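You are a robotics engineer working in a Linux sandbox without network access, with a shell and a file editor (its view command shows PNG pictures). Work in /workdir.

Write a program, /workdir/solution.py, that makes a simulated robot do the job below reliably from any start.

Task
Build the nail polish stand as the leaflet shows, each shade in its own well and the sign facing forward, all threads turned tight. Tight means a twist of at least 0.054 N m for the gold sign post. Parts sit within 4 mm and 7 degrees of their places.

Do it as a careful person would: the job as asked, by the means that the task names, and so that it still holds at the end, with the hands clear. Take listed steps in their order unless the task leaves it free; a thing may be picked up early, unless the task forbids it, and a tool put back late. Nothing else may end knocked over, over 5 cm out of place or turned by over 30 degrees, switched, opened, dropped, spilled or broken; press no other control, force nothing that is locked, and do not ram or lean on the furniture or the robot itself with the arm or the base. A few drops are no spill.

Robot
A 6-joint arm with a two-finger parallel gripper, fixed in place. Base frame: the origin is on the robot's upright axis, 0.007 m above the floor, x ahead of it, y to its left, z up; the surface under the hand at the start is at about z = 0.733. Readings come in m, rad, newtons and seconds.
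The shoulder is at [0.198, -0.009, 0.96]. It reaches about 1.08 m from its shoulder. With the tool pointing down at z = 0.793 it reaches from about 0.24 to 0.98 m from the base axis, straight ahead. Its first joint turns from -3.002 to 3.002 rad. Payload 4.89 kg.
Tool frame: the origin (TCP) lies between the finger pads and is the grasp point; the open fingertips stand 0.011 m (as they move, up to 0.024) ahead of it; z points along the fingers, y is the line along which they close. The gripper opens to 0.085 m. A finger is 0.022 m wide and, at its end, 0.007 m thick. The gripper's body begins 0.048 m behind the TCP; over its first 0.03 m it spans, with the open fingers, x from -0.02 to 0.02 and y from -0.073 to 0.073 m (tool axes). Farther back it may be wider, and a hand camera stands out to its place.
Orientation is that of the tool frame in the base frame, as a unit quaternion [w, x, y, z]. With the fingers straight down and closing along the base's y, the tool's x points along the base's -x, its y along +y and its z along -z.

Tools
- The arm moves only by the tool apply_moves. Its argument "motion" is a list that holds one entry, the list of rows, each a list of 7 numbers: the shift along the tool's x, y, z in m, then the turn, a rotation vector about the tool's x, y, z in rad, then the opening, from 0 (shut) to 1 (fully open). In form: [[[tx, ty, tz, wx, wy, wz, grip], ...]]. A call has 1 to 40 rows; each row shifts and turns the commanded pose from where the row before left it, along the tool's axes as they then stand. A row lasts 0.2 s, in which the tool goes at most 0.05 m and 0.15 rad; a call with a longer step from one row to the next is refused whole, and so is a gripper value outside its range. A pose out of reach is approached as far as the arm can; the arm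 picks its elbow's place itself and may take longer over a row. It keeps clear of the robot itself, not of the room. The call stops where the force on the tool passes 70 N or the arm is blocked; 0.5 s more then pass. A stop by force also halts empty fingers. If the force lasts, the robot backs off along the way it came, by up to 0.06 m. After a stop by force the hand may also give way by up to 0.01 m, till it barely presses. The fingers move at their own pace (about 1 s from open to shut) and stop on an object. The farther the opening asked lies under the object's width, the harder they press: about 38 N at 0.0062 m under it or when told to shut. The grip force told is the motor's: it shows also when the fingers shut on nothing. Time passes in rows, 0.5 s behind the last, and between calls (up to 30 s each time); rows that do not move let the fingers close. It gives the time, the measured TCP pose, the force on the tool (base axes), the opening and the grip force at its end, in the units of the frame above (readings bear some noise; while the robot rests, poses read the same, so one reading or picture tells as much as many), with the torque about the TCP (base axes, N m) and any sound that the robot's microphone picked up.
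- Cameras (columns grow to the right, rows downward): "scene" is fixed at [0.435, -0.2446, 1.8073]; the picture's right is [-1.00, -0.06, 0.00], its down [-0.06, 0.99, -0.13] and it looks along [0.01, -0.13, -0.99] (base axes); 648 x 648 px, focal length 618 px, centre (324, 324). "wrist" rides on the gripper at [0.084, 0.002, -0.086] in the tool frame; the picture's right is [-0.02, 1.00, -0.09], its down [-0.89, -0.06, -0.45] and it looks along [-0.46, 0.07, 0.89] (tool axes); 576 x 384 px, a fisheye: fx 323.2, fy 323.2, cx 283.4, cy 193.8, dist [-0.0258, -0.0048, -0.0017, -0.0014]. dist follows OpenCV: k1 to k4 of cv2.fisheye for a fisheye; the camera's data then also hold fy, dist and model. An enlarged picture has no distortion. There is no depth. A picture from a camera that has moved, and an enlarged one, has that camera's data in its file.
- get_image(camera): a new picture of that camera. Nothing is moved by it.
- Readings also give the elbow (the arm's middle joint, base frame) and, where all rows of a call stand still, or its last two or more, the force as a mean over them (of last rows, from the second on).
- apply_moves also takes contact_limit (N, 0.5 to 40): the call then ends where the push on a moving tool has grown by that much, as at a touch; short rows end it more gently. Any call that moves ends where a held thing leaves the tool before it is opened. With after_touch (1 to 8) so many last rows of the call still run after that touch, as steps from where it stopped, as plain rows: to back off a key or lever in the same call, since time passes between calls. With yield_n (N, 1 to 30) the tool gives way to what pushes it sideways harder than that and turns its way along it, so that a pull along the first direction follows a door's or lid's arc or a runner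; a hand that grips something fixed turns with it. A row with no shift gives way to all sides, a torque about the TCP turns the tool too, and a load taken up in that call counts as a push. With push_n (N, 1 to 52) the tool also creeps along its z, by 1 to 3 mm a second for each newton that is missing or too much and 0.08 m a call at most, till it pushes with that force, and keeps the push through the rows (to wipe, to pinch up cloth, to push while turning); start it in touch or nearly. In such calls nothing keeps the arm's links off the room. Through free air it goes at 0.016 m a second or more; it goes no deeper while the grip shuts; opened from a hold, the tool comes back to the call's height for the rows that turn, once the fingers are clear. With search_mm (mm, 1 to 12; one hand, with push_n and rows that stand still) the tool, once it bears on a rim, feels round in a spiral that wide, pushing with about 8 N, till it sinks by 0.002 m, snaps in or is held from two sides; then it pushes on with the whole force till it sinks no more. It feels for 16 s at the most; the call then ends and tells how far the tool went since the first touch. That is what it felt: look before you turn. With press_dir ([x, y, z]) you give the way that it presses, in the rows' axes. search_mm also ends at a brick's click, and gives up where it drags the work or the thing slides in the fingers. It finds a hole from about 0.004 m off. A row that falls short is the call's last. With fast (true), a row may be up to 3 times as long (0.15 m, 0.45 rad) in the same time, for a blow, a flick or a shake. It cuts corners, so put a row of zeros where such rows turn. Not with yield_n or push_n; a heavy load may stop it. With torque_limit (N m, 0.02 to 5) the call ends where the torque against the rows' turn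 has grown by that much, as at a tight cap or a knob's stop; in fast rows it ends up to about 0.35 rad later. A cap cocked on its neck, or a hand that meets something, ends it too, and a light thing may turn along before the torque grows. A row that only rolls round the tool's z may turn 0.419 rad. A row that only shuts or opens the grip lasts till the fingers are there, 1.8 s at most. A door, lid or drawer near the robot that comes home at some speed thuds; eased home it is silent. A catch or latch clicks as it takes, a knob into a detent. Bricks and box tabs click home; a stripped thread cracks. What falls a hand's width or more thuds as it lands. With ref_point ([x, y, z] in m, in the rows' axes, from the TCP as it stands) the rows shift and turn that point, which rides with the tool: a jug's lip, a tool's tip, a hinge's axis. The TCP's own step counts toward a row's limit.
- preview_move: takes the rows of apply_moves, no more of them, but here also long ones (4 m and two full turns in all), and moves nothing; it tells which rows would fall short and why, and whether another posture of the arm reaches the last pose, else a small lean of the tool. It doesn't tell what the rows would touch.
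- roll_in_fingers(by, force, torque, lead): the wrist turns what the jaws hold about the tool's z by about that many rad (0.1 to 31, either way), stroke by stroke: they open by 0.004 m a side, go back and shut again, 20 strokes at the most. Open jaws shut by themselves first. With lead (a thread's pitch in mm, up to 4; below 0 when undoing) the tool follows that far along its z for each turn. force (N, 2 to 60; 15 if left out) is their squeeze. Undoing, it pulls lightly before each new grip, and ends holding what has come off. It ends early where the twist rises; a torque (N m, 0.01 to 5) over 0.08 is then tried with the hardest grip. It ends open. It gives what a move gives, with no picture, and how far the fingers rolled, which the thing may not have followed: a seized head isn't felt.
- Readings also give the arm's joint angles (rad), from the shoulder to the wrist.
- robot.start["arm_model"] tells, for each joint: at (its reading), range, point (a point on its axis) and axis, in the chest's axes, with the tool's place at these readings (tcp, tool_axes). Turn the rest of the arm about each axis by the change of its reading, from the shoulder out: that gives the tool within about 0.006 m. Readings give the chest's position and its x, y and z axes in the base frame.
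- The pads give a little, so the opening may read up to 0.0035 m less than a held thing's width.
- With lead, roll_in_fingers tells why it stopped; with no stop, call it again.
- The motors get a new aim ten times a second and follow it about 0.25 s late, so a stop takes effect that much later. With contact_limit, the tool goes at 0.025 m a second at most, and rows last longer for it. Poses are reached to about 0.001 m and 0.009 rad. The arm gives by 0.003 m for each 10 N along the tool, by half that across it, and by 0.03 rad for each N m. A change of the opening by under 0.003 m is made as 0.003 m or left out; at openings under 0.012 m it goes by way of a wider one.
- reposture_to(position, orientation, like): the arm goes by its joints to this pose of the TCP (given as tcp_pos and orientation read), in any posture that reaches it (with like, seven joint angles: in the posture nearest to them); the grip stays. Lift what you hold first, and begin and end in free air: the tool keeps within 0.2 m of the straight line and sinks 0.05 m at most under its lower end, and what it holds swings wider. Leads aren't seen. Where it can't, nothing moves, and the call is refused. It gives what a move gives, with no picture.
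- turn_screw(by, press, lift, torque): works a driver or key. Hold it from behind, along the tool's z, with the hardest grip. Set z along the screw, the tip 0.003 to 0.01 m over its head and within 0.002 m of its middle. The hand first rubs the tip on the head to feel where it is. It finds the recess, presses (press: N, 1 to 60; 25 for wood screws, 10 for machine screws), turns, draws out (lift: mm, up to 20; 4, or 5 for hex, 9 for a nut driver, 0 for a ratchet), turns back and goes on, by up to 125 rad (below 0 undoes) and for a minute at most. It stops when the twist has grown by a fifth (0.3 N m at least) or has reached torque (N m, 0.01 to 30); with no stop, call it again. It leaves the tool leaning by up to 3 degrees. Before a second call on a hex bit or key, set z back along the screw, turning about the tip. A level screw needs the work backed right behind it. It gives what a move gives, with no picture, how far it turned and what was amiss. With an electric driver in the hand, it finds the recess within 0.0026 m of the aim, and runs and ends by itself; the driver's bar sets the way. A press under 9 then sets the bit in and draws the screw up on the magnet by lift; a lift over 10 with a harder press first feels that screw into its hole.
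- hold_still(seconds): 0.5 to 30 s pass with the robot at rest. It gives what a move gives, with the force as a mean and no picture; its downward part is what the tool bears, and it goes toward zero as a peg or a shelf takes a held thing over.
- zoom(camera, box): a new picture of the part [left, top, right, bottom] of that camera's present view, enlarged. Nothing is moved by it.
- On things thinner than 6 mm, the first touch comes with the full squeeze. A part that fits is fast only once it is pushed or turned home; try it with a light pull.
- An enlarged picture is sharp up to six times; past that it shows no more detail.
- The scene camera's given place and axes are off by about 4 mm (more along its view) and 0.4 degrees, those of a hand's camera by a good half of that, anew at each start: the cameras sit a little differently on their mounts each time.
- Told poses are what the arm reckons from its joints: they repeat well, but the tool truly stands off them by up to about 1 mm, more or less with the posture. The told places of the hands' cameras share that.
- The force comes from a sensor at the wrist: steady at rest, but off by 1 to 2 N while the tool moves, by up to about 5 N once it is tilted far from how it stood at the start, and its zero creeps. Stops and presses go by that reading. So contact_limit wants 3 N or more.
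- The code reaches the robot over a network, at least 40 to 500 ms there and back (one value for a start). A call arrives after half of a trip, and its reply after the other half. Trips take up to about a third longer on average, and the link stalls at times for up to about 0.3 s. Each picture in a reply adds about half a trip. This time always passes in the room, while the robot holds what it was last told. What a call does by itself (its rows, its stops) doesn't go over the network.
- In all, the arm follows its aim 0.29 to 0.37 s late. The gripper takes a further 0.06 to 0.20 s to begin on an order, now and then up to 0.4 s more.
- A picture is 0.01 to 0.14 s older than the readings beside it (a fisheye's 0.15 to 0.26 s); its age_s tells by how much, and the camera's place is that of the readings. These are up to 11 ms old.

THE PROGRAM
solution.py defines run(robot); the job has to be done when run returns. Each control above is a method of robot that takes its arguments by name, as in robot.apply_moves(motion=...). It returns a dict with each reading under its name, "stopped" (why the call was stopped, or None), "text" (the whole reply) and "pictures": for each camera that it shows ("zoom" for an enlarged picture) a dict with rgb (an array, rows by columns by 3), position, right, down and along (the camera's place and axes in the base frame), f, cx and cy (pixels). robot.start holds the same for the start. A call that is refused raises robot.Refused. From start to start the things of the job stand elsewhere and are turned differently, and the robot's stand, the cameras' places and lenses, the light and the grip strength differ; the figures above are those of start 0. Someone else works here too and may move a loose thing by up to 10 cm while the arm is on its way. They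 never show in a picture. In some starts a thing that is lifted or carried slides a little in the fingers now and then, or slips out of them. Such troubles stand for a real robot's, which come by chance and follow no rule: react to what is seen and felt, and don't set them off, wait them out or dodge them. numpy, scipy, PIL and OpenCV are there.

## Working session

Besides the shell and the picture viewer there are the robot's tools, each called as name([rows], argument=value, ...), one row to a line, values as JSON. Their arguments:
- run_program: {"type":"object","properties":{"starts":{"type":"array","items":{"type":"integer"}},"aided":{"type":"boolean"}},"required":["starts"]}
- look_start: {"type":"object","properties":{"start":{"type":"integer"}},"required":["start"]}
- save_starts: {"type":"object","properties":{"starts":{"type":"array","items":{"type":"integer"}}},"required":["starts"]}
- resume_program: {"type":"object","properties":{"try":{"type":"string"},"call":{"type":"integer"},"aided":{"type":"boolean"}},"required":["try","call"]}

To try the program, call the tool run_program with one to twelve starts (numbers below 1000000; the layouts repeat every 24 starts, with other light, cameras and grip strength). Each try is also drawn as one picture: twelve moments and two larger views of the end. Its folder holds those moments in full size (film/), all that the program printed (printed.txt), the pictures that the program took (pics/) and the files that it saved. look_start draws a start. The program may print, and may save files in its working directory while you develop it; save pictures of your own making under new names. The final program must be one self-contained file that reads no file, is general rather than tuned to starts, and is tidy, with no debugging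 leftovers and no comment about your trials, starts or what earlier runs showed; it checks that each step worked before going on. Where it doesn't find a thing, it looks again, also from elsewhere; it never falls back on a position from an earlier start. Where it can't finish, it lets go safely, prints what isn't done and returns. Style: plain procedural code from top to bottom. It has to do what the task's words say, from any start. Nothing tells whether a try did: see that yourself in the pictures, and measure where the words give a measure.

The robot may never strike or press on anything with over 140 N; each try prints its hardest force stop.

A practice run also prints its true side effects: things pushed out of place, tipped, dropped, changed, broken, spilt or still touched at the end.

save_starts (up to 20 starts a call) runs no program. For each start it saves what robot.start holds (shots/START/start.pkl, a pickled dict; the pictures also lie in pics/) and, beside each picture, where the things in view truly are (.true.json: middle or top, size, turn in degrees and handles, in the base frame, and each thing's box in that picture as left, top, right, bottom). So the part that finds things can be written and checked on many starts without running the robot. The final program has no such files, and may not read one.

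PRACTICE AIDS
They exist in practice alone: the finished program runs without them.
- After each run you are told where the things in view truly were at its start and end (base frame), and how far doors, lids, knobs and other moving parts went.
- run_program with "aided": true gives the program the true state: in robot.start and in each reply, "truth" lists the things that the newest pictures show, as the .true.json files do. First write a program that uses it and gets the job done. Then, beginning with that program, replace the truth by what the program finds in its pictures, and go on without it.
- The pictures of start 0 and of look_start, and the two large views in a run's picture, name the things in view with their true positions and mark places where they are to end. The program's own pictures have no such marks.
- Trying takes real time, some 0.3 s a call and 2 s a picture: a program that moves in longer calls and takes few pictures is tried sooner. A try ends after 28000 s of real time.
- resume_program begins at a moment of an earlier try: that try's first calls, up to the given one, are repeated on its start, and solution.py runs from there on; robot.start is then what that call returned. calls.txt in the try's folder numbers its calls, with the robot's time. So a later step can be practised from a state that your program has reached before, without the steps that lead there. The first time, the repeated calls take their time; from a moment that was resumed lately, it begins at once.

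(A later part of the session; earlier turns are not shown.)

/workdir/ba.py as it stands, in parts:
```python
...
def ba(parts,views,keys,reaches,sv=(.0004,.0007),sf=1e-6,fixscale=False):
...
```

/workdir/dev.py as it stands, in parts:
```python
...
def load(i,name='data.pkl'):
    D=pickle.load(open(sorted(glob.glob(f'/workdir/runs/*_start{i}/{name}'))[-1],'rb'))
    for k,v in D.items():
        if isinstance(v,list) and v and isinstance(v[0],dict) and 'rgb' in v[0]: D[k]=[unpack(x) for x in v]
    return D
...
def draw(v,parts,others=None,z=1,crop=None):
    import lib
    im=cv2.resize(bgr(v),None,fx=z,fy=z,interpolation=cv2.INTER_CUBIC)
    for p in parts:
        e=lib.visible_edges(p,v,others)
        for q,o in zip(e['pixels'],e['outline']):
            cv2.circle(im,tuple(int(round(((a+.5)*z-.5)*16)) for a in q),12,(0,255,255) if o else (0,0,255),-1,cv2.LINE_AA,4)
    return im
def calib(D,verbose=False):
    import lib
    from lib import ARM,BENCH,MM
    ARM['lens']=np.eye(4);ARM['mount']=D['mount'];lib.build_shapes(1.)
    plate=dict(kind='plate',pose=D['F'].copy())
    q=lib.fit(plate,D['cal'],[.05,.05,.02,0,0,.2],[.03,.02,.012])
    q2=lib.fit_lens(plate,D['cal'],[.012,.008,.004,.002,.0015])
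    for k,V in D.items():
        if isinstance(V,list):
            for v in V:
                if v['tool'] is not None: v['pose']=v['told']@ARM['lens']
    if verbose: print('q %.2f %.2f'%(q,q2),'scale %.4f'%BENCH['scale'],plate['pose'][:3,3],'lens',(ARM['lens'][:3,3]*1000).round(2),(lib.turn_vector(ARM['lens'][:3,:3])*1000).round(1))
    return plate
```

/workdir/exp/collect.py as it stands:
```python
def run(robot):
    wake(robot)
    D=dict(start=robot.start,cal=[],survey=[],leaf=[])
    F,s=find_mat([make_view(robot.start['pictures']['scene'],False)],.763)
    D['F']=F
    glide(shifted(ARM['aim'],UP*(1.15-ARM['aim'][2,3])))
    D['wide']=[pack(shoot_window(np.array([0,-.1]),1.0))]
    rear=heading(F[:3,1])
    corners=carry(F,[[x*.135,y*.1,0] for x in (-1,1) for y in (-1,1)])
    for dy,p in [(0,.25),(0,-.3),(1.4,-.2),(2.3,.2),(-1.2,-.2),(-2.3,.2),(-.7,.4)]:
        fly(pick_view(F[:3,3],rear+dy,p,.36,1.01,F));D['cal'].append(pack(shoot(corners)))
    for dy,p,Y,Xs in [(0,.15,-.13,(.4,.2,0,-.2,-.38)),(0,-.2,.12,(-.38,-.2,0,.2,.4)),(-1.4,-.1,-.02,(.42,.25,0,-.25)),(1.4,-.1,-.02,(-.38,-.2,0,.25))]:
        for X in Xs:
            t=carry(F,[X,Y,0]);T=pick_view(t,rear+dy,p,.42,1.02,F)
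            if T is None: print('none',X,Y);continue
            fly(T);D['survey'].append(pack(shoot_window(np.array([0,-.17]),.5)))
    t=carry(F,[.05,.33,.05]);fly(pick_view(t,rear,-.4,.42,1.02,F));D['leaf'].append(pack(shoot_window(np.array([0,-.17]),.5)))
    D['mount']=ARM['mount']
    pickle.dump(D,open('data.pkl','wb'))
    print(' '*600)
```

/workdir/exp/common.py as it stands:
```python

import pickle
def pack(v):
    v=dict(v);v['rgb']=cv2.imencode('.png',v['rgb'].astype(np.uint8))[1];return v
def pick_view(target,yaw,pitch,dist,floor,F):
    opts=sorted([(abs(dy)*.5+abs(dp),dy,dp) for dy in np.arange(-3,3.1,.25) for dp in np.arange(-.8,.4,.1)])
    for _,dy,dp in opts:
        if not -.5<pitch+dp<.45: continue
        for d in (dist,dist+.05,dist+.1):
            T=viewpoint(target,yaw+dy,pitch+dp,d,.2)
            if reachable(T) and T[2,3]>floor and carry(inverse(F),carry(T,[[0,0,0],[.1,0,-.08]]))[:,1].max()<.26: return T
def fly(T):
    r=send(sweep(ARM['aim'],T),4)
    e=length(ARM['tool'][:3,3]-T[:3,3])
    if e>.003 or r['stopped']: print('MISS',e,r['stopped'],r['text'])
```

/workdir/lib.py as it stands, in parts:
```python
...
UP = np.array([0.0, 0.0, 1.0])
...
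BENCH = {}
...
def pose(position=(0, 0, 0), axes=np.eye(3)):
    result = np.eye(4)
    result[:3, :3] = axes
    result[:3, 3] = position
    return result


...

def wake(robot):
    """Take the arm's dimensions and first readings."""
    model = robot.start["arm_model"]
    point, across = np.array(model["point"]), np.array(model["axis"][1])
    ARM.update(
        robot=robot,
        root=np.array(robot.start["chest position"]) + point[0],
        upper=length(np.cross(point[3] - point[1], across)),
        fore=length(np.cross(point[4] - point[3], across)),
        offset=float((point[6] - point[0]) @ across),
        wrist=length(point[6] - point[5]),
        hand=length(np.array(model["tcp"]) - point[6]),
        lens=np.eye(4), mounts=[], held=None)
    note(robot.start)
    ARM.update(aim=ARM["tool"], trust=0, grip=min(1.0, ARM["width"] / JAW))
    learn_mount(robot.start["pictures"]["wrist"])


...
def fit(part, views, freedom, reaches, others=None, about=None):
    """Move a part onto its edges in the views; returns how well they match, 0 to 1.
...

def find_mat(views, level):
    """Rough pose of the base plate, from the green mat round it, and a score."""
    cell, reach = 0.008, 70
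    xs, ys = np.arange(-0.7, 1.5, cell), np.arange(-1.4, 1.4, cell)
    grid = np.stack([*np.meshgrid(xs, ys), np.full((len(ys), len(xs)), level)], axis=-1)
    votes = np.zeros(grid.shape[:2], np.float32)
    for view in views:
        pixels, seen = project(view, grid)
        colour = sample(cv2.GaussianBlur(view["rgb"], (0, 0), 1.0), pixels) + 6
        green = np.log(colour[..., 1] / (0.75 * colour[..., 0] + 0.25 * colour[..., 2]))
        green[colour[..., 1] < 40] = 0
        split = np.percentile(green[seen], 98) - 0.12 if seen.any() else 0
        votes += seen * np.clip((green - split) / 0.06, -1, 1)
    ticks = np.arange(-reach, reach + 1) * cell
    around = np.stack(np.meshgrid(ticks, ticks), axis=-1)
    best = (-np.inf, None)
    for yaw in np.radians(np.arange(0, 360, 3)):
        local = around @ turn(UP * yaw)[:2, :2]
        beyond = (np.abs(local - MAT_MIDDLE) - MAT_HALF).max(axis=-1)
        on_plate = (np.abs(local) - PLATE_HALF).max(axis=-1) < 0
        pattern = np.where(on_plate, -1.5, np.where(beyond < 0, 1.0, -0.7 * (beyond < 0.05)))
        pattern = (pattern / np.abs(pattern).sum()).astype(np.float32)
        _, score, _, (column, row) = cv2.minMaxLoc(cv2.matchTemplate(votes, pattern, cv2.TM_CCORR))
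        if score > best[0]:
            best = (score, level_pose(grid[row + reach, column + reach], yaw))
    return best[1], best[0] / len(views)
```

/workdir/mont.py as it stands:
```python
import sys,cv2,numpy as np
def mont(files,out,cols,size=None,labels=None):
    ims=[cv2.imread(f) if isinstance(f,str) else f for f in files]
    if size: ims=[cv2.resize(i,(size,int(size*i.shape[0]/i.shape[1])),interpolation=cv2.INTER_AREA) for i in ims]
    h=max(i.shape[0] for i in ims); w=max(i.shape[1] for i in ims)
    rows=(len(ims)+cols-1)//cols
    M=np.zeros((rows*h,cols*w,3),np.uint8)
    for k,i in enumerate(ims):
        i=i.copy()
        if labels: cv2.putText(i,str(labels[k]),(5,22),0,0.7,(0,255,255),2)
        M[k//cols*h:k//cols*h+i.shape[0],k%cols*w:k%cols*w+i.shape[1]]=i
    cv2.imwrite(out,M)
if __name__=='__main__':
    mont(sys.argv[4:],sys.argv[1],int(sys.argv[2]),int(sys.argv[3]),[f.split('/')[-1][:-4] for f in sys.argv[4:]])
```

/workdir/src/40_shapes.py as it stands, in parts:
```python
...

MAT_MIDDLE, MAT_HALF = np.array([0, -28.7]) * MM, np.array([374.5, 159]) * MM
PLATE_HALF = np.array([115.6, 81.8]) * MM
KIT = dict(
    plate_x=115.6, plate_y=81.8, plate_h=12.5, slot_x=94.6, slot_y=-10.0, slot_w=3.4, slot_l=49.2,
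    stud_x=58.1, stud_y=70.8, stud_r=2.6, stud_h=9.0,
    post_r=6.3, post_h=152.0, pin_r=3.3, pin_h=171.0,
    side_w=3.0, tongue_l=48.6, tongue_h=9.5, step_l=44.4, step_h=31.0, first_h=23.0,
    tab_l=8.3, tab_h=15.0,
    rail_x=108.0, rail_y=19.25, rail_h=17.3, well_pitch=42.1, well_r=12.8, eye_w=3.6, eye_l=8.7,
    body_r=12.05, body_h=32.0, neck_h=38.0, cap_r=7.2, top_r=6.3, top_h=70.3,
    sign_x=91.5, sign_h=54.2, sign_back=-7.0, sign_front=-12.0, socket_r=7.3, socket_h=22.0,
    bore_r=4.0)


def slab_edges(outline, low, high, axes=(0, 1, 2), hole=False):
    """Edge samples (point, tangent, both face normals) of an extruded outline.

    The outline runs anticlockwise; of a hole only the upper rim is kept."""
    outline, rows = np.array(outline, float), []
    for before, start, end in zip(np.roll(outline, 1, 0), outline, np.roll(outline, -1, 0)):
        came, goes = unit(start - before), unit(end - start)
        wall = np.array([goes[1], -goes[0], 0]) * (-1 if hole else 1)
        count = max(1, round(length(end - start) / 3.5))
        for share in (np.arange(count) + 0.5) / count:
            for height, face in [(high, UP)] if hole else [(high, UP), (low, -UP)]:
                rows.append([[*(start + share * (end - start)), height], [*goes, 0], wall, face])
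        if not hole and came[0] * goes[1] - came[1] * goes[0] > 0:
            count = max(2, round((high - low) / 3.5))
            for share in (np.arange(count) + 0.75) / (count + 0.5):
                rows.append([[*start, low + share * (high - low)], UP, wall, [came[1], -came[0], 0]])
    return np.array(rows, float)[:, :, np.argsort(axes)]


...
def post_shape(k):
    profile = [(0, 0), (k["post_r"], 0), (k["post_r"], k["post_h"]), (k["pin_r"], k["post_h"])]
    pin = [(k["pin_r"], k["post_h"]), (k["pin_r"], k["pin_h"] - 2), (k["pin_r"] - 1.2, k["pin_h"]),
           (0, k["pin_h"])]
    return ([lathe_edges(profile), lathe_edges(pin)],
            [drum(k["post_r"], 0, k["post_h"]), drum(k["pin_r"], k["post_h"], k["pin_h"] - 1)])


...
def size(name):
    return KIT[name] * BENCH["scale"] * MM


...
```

View /workdir/tmp/a.png

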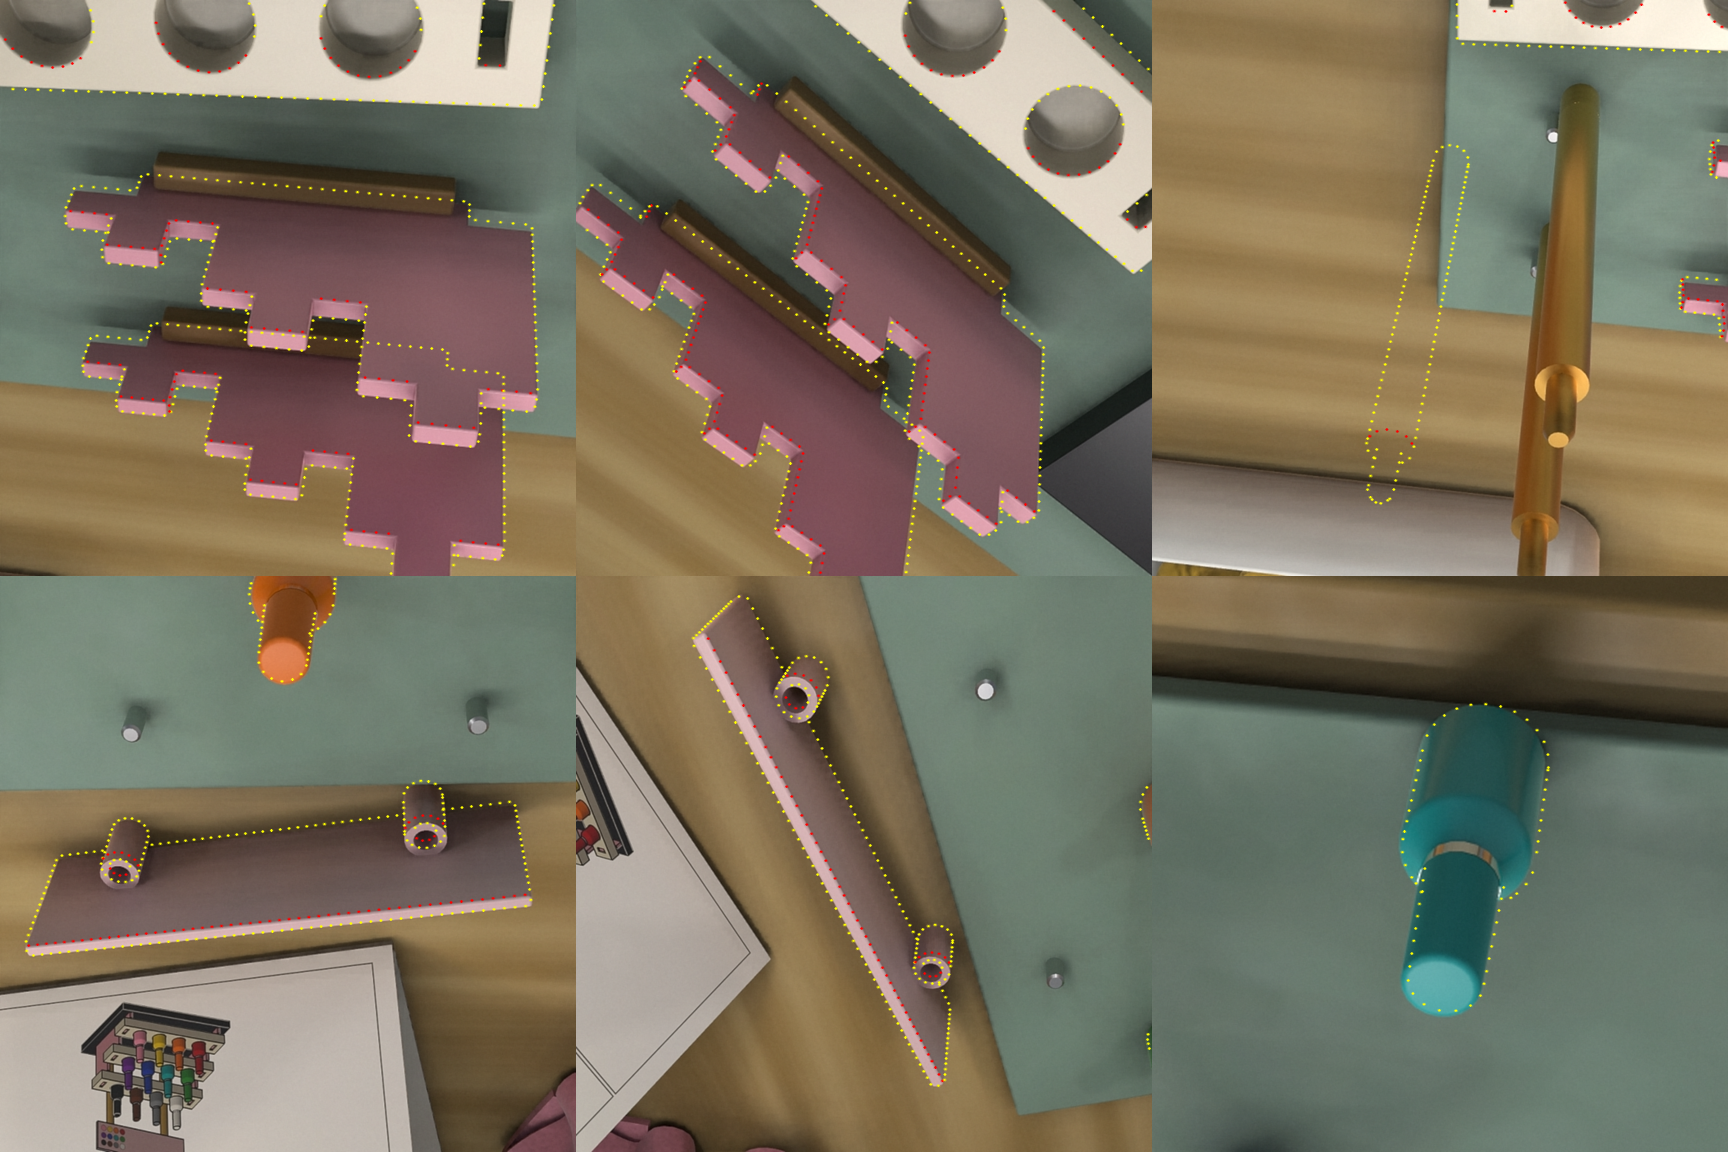

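```bash
cd /workdir; cat >> dev.py <<'E'
def bp(v,u,w,z):
    d=v['pose'][:3,:3]@[(u-v['centre'][0])/v['f'],(w-v['centre'][1])/v['f'],1];return v['pose'][:3,3]+d*(z-v['pose'][2,3])/d[2]
E
cat > tmp/t.py <<'E'
import sys;sys.path.insert(0,'/workdir')
from ba import *
KIT.update(tongue_h=12.5,socket_h=25,plate_h=14.5)
D=load(12,'geo.pkl');plate=calib(D);parts=pickle.load(open('tmp/p12.pkl','rb'))
parts=[p for p in parts if p['kind']!='post']
for u,w in ((1562-1152,384),(1535-1152,527)):
    p=dict(kind='post',pose=pose(bp(D['post'][0],u,w,.754+.156)-UP*.156));print(fit(p,D['post'],[.03,.03,.001,0,0,0],[.01,.005,.003]),p['pose'][:3,3]);parts.append(p)
parts.append(plate)
V=sum([D[k] for k in ('cal','plate','side','post','sign','rail','bottle')],[])
K0=dict(KIT)
ba(parts,V,[],[.003,.003,.002])
keys=[k for k in KIT if k!='rail_x']
ba(parts,V,keys,[.004,.003,.003,.002,.002,.002,.0015,.0015,.001,.001,.001])
print({k:(K0[k],round(float(KIT[k]),2)) for k in KIT})
print([(p['kind'],round(float(p['pose'][2,3]),4)) for p in parts])
pickle.dump((parts,V,BENCH['scale'],KIT),open('tmp/ba12.pkl','wb'))
mont([draw(v,parts) for v in D['side'][:1]+D['post'][1:2]+D['sign'][1:2]+D['bottle'][:1]],'tmp/a.png',2)
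E
time python3 tmp/t.py
```

```text
0.7238233559825886 [ 0.2324 -0.5825  0.7531]
0.72226274150084 [ 0.235  -0.6369  0.7529]
med res 0.185 scale 1.0243 df -0.0000 lens [ 1.82 -1.53  2.75] [ 3.8 -2.9  3.1] corr rms [0.22 0.28 0.45 0.48 0.49 0.38]
med res 0.053 scale 1.0256 df -0.0000 lens [ 2.   -2.03  2.54] [ 2.4 -3.7  3.2] corr rms [0.14 0.16 0.21 0.22 0.32 0.22]
{'plate_x': (115.6, 115.7), 'plate_y': (81.8, 81.53), 'plate_h': (14.5, 14.13), 'slot_x': (94.6, 94.6), 'slot_y': (-10.0, -10.01), 'slot_w': (3.4, 3.36), 'slot_l': (49.2, 48.88), 'stud_x': (58.1, 57.8), 'stud_y': (70.8, 70.52), 'stud_r': (2.6, 2.37), 'stud_h': (9.0, 10.76), 'post_r': (6.3, 6.69), 'post_h': (152.0, 150.58), 'pin_r': (3.3, 3.78), 'pin_h': (171.0, 170.38), 'side_w': (3.0, 2.71), 'tongue_l': (48.6, 48.09), 'tongue_h': (12.5, 11.78), 'step_l': (44.4, 44.3), 'step_h': (31.0, 30.86), 'first_h': (23.0, 22.79), 'tab_l': (8.3, 7.55), 'tab_h': (15.0, 15.45), 'rail_x': (108.0, 108.0), 'rail_y': (19.25, 19.17), 'rail_h': (17.3, 16.73), 'well_pitch': (42.1, 42.47), 'well_r': (12.8, 12.96), 'eye_w': (3.6, 3.64), 'eye_l': (8.7, 8.49), 'body_r': (12.05, 12.05), 'body_h': (32.0, 30.28), 'neck_h': (38.0, 38.25), 'cap_r': (7.2, 7.0), 'top_r': (6.3, 6.69), 'top_h': (70.3, 70.38), 'sign_x': (91.5, 91.12), 'sign_h': (54.2, 52.84), 'sign_back': (-7.0, -7.04), 'sign_front': (-12.0, -11.53), 'socket_r': (7.3, 7.52), 'socket_h': (25, 24.72), 'bore_r': (4.0, 4.24)}
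[('side', 0.7541), ('side', 0.7541), ('rail', 0.7543), ('rail', 0.7544), ('rail', 0.7544), ('bottle', 0.7536), ('bottle', 0.7546), ('bottle', 0.754), ('bottle', 0.7542), ('bottle', 0.754), ('bottle', 0.7546), ('bottle', 0.7538), ('bottle', 0.7547), ('bottle', 0.754), ('bottle', 0.7542), ('bottle', 0.744), ('sign', 0.7421), ('post', 0.7541), ('post', 0.7542), ('plate', 0.7698)]
real	0m33.530s
user	0m32.723s
sys	0m0.387s
```

View /workdir/tmp/a.png

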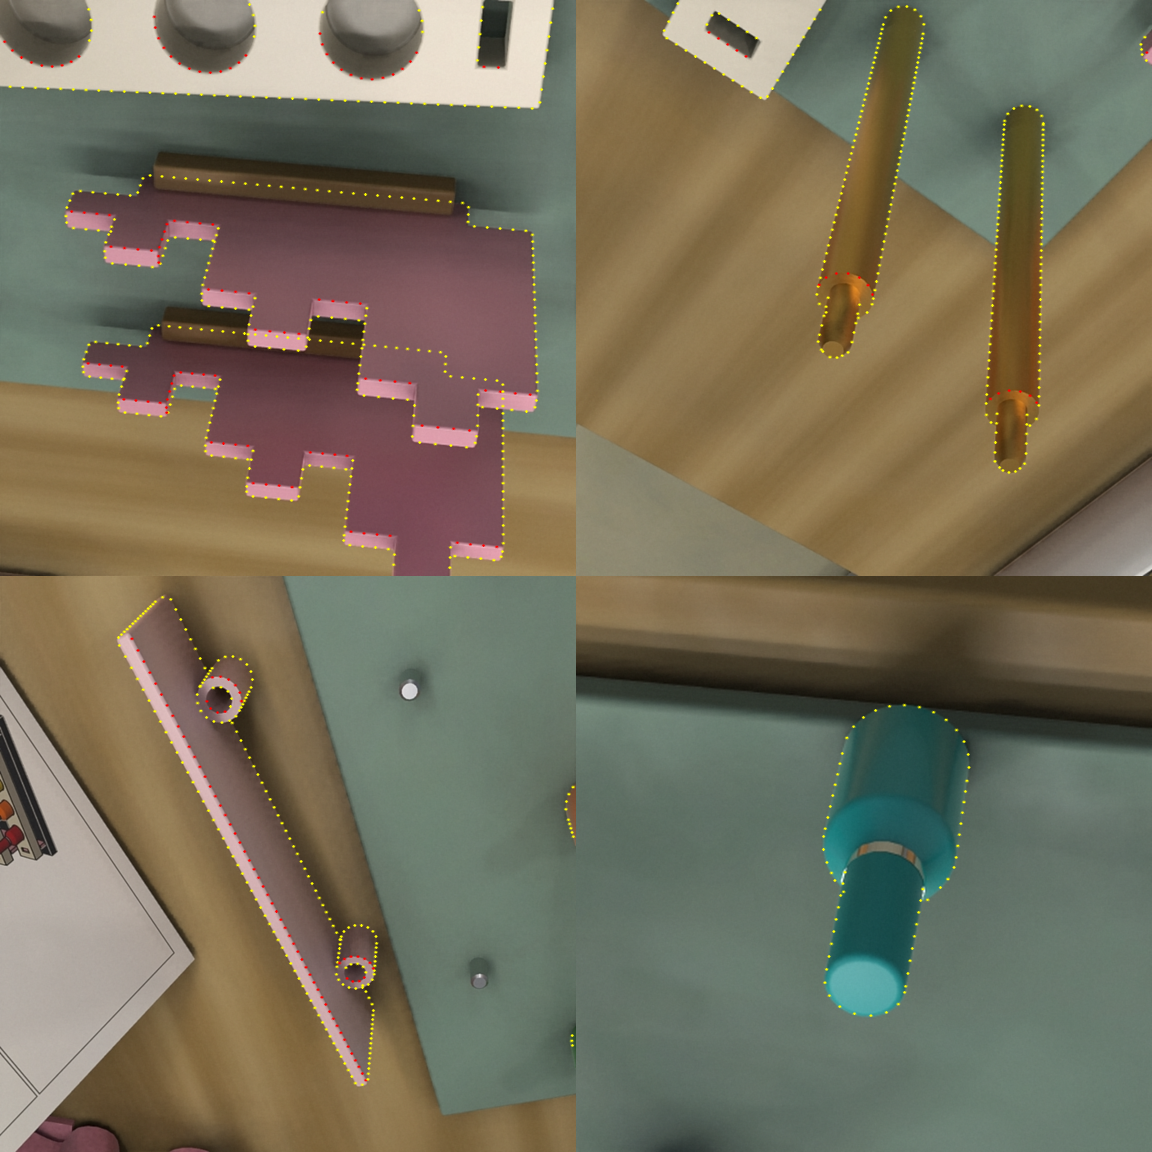

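```bash
cd /workdir; python3 - <<'E'
s=open('src/40_shapes.py').read()
a=s.index('MAT_MIDDLE');b=s.index('def slab_edges')
s=s[:a]+'''KIT = dict(
    mat_x=388.0, mat_y=164.6, mat_shift=-29.7, mat_h=13.0,
    plate_x=120.0, plate_y=84.6, plate_h=15.8, slot_x=98.1, slot_y=-10.4, slot_w=3.5, slot_l=50.7,
    stud_x=60.0, stud_y=73.1, stud_r=2.45, stud_h=11.1,
    post_r=6.95, post_h=156.1, pin_r=3.9, pin_h=177.0,
    side_w=2.85, tongue_l=49.9, tongue_h=12.1, step_l=46.0, step_h=32.0, first_h=23.7,
    tab_l=7.85, tab_h=16.0,
    rail_x=112.0, rail_y=19.9, rail_h=17.6, well_pitch=44.0, well_r=13.45, eye_w=3.75, eye_l=8.8,
    body_r=12.5, body_h=31.4, neck_h=39.7, cap_r=7.25, top_r=6.95, top_h=73.0,
    sign_x=94.6, sign_h=54.8, sign_back=-7.3, sign_front=-12.0, socket_r=7.8, socket_h=25.6,
    bore_r=4.4)


'''+s[b:]
s=s.replace('k["pin_h"] - 2), (k["pin_r"] - 1.2,','k["pin_h"] - 3), (k["pin_r"] - 1.5,')
open('src/40_shapes.py','w').write(s)
s=open('src/50_find.py').read()
s=s.replace('''beyond = (np.abs(local - MAT_MIDDLE) - MAT_HALF).max(axis=-1)
        on_plate = (np.abs(local) - PLATE_HALF).max(axis=-1) < 0''','''beyond, on_plate = off_mat(local), off_plate(local) < 0''')
s=s.replace('def find_mat','''def off_mat(local):
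    """How far points in the plate's frame lie outside the mat."""
    return np.maximum(np.abs(local[..., 0]) - size("mat_x"),
                      np.abs(local[..., 1] - size("mat_shift")) - size("mat_y"))


def off_plate(local):
    return np.maximum(np.abs(local[..., 0]) - size("plate_x"), np.abs(local[..., 1]) - size("plate_y"))


def find_mat''')
open('src/50_find.py','w').write(s)
E
sed -i 's/lib.build_shapes(1.)/lib.build_shapes(.965)/' dev.py; sed -i 's/    wake(robot)/    wake(robot);build_shapes(.965)/' exp/collect.py; sed -i "s/print('MISS',e,r\['stopped'\],r\['text'\])/print('MISS',e,r['stopped'],[l for l in r['text'].split(chr(10)) if 'row' in l])/" exp/common.py; ./build.sh exp/common.py exp/collect.py
```

```text
(no output)
```

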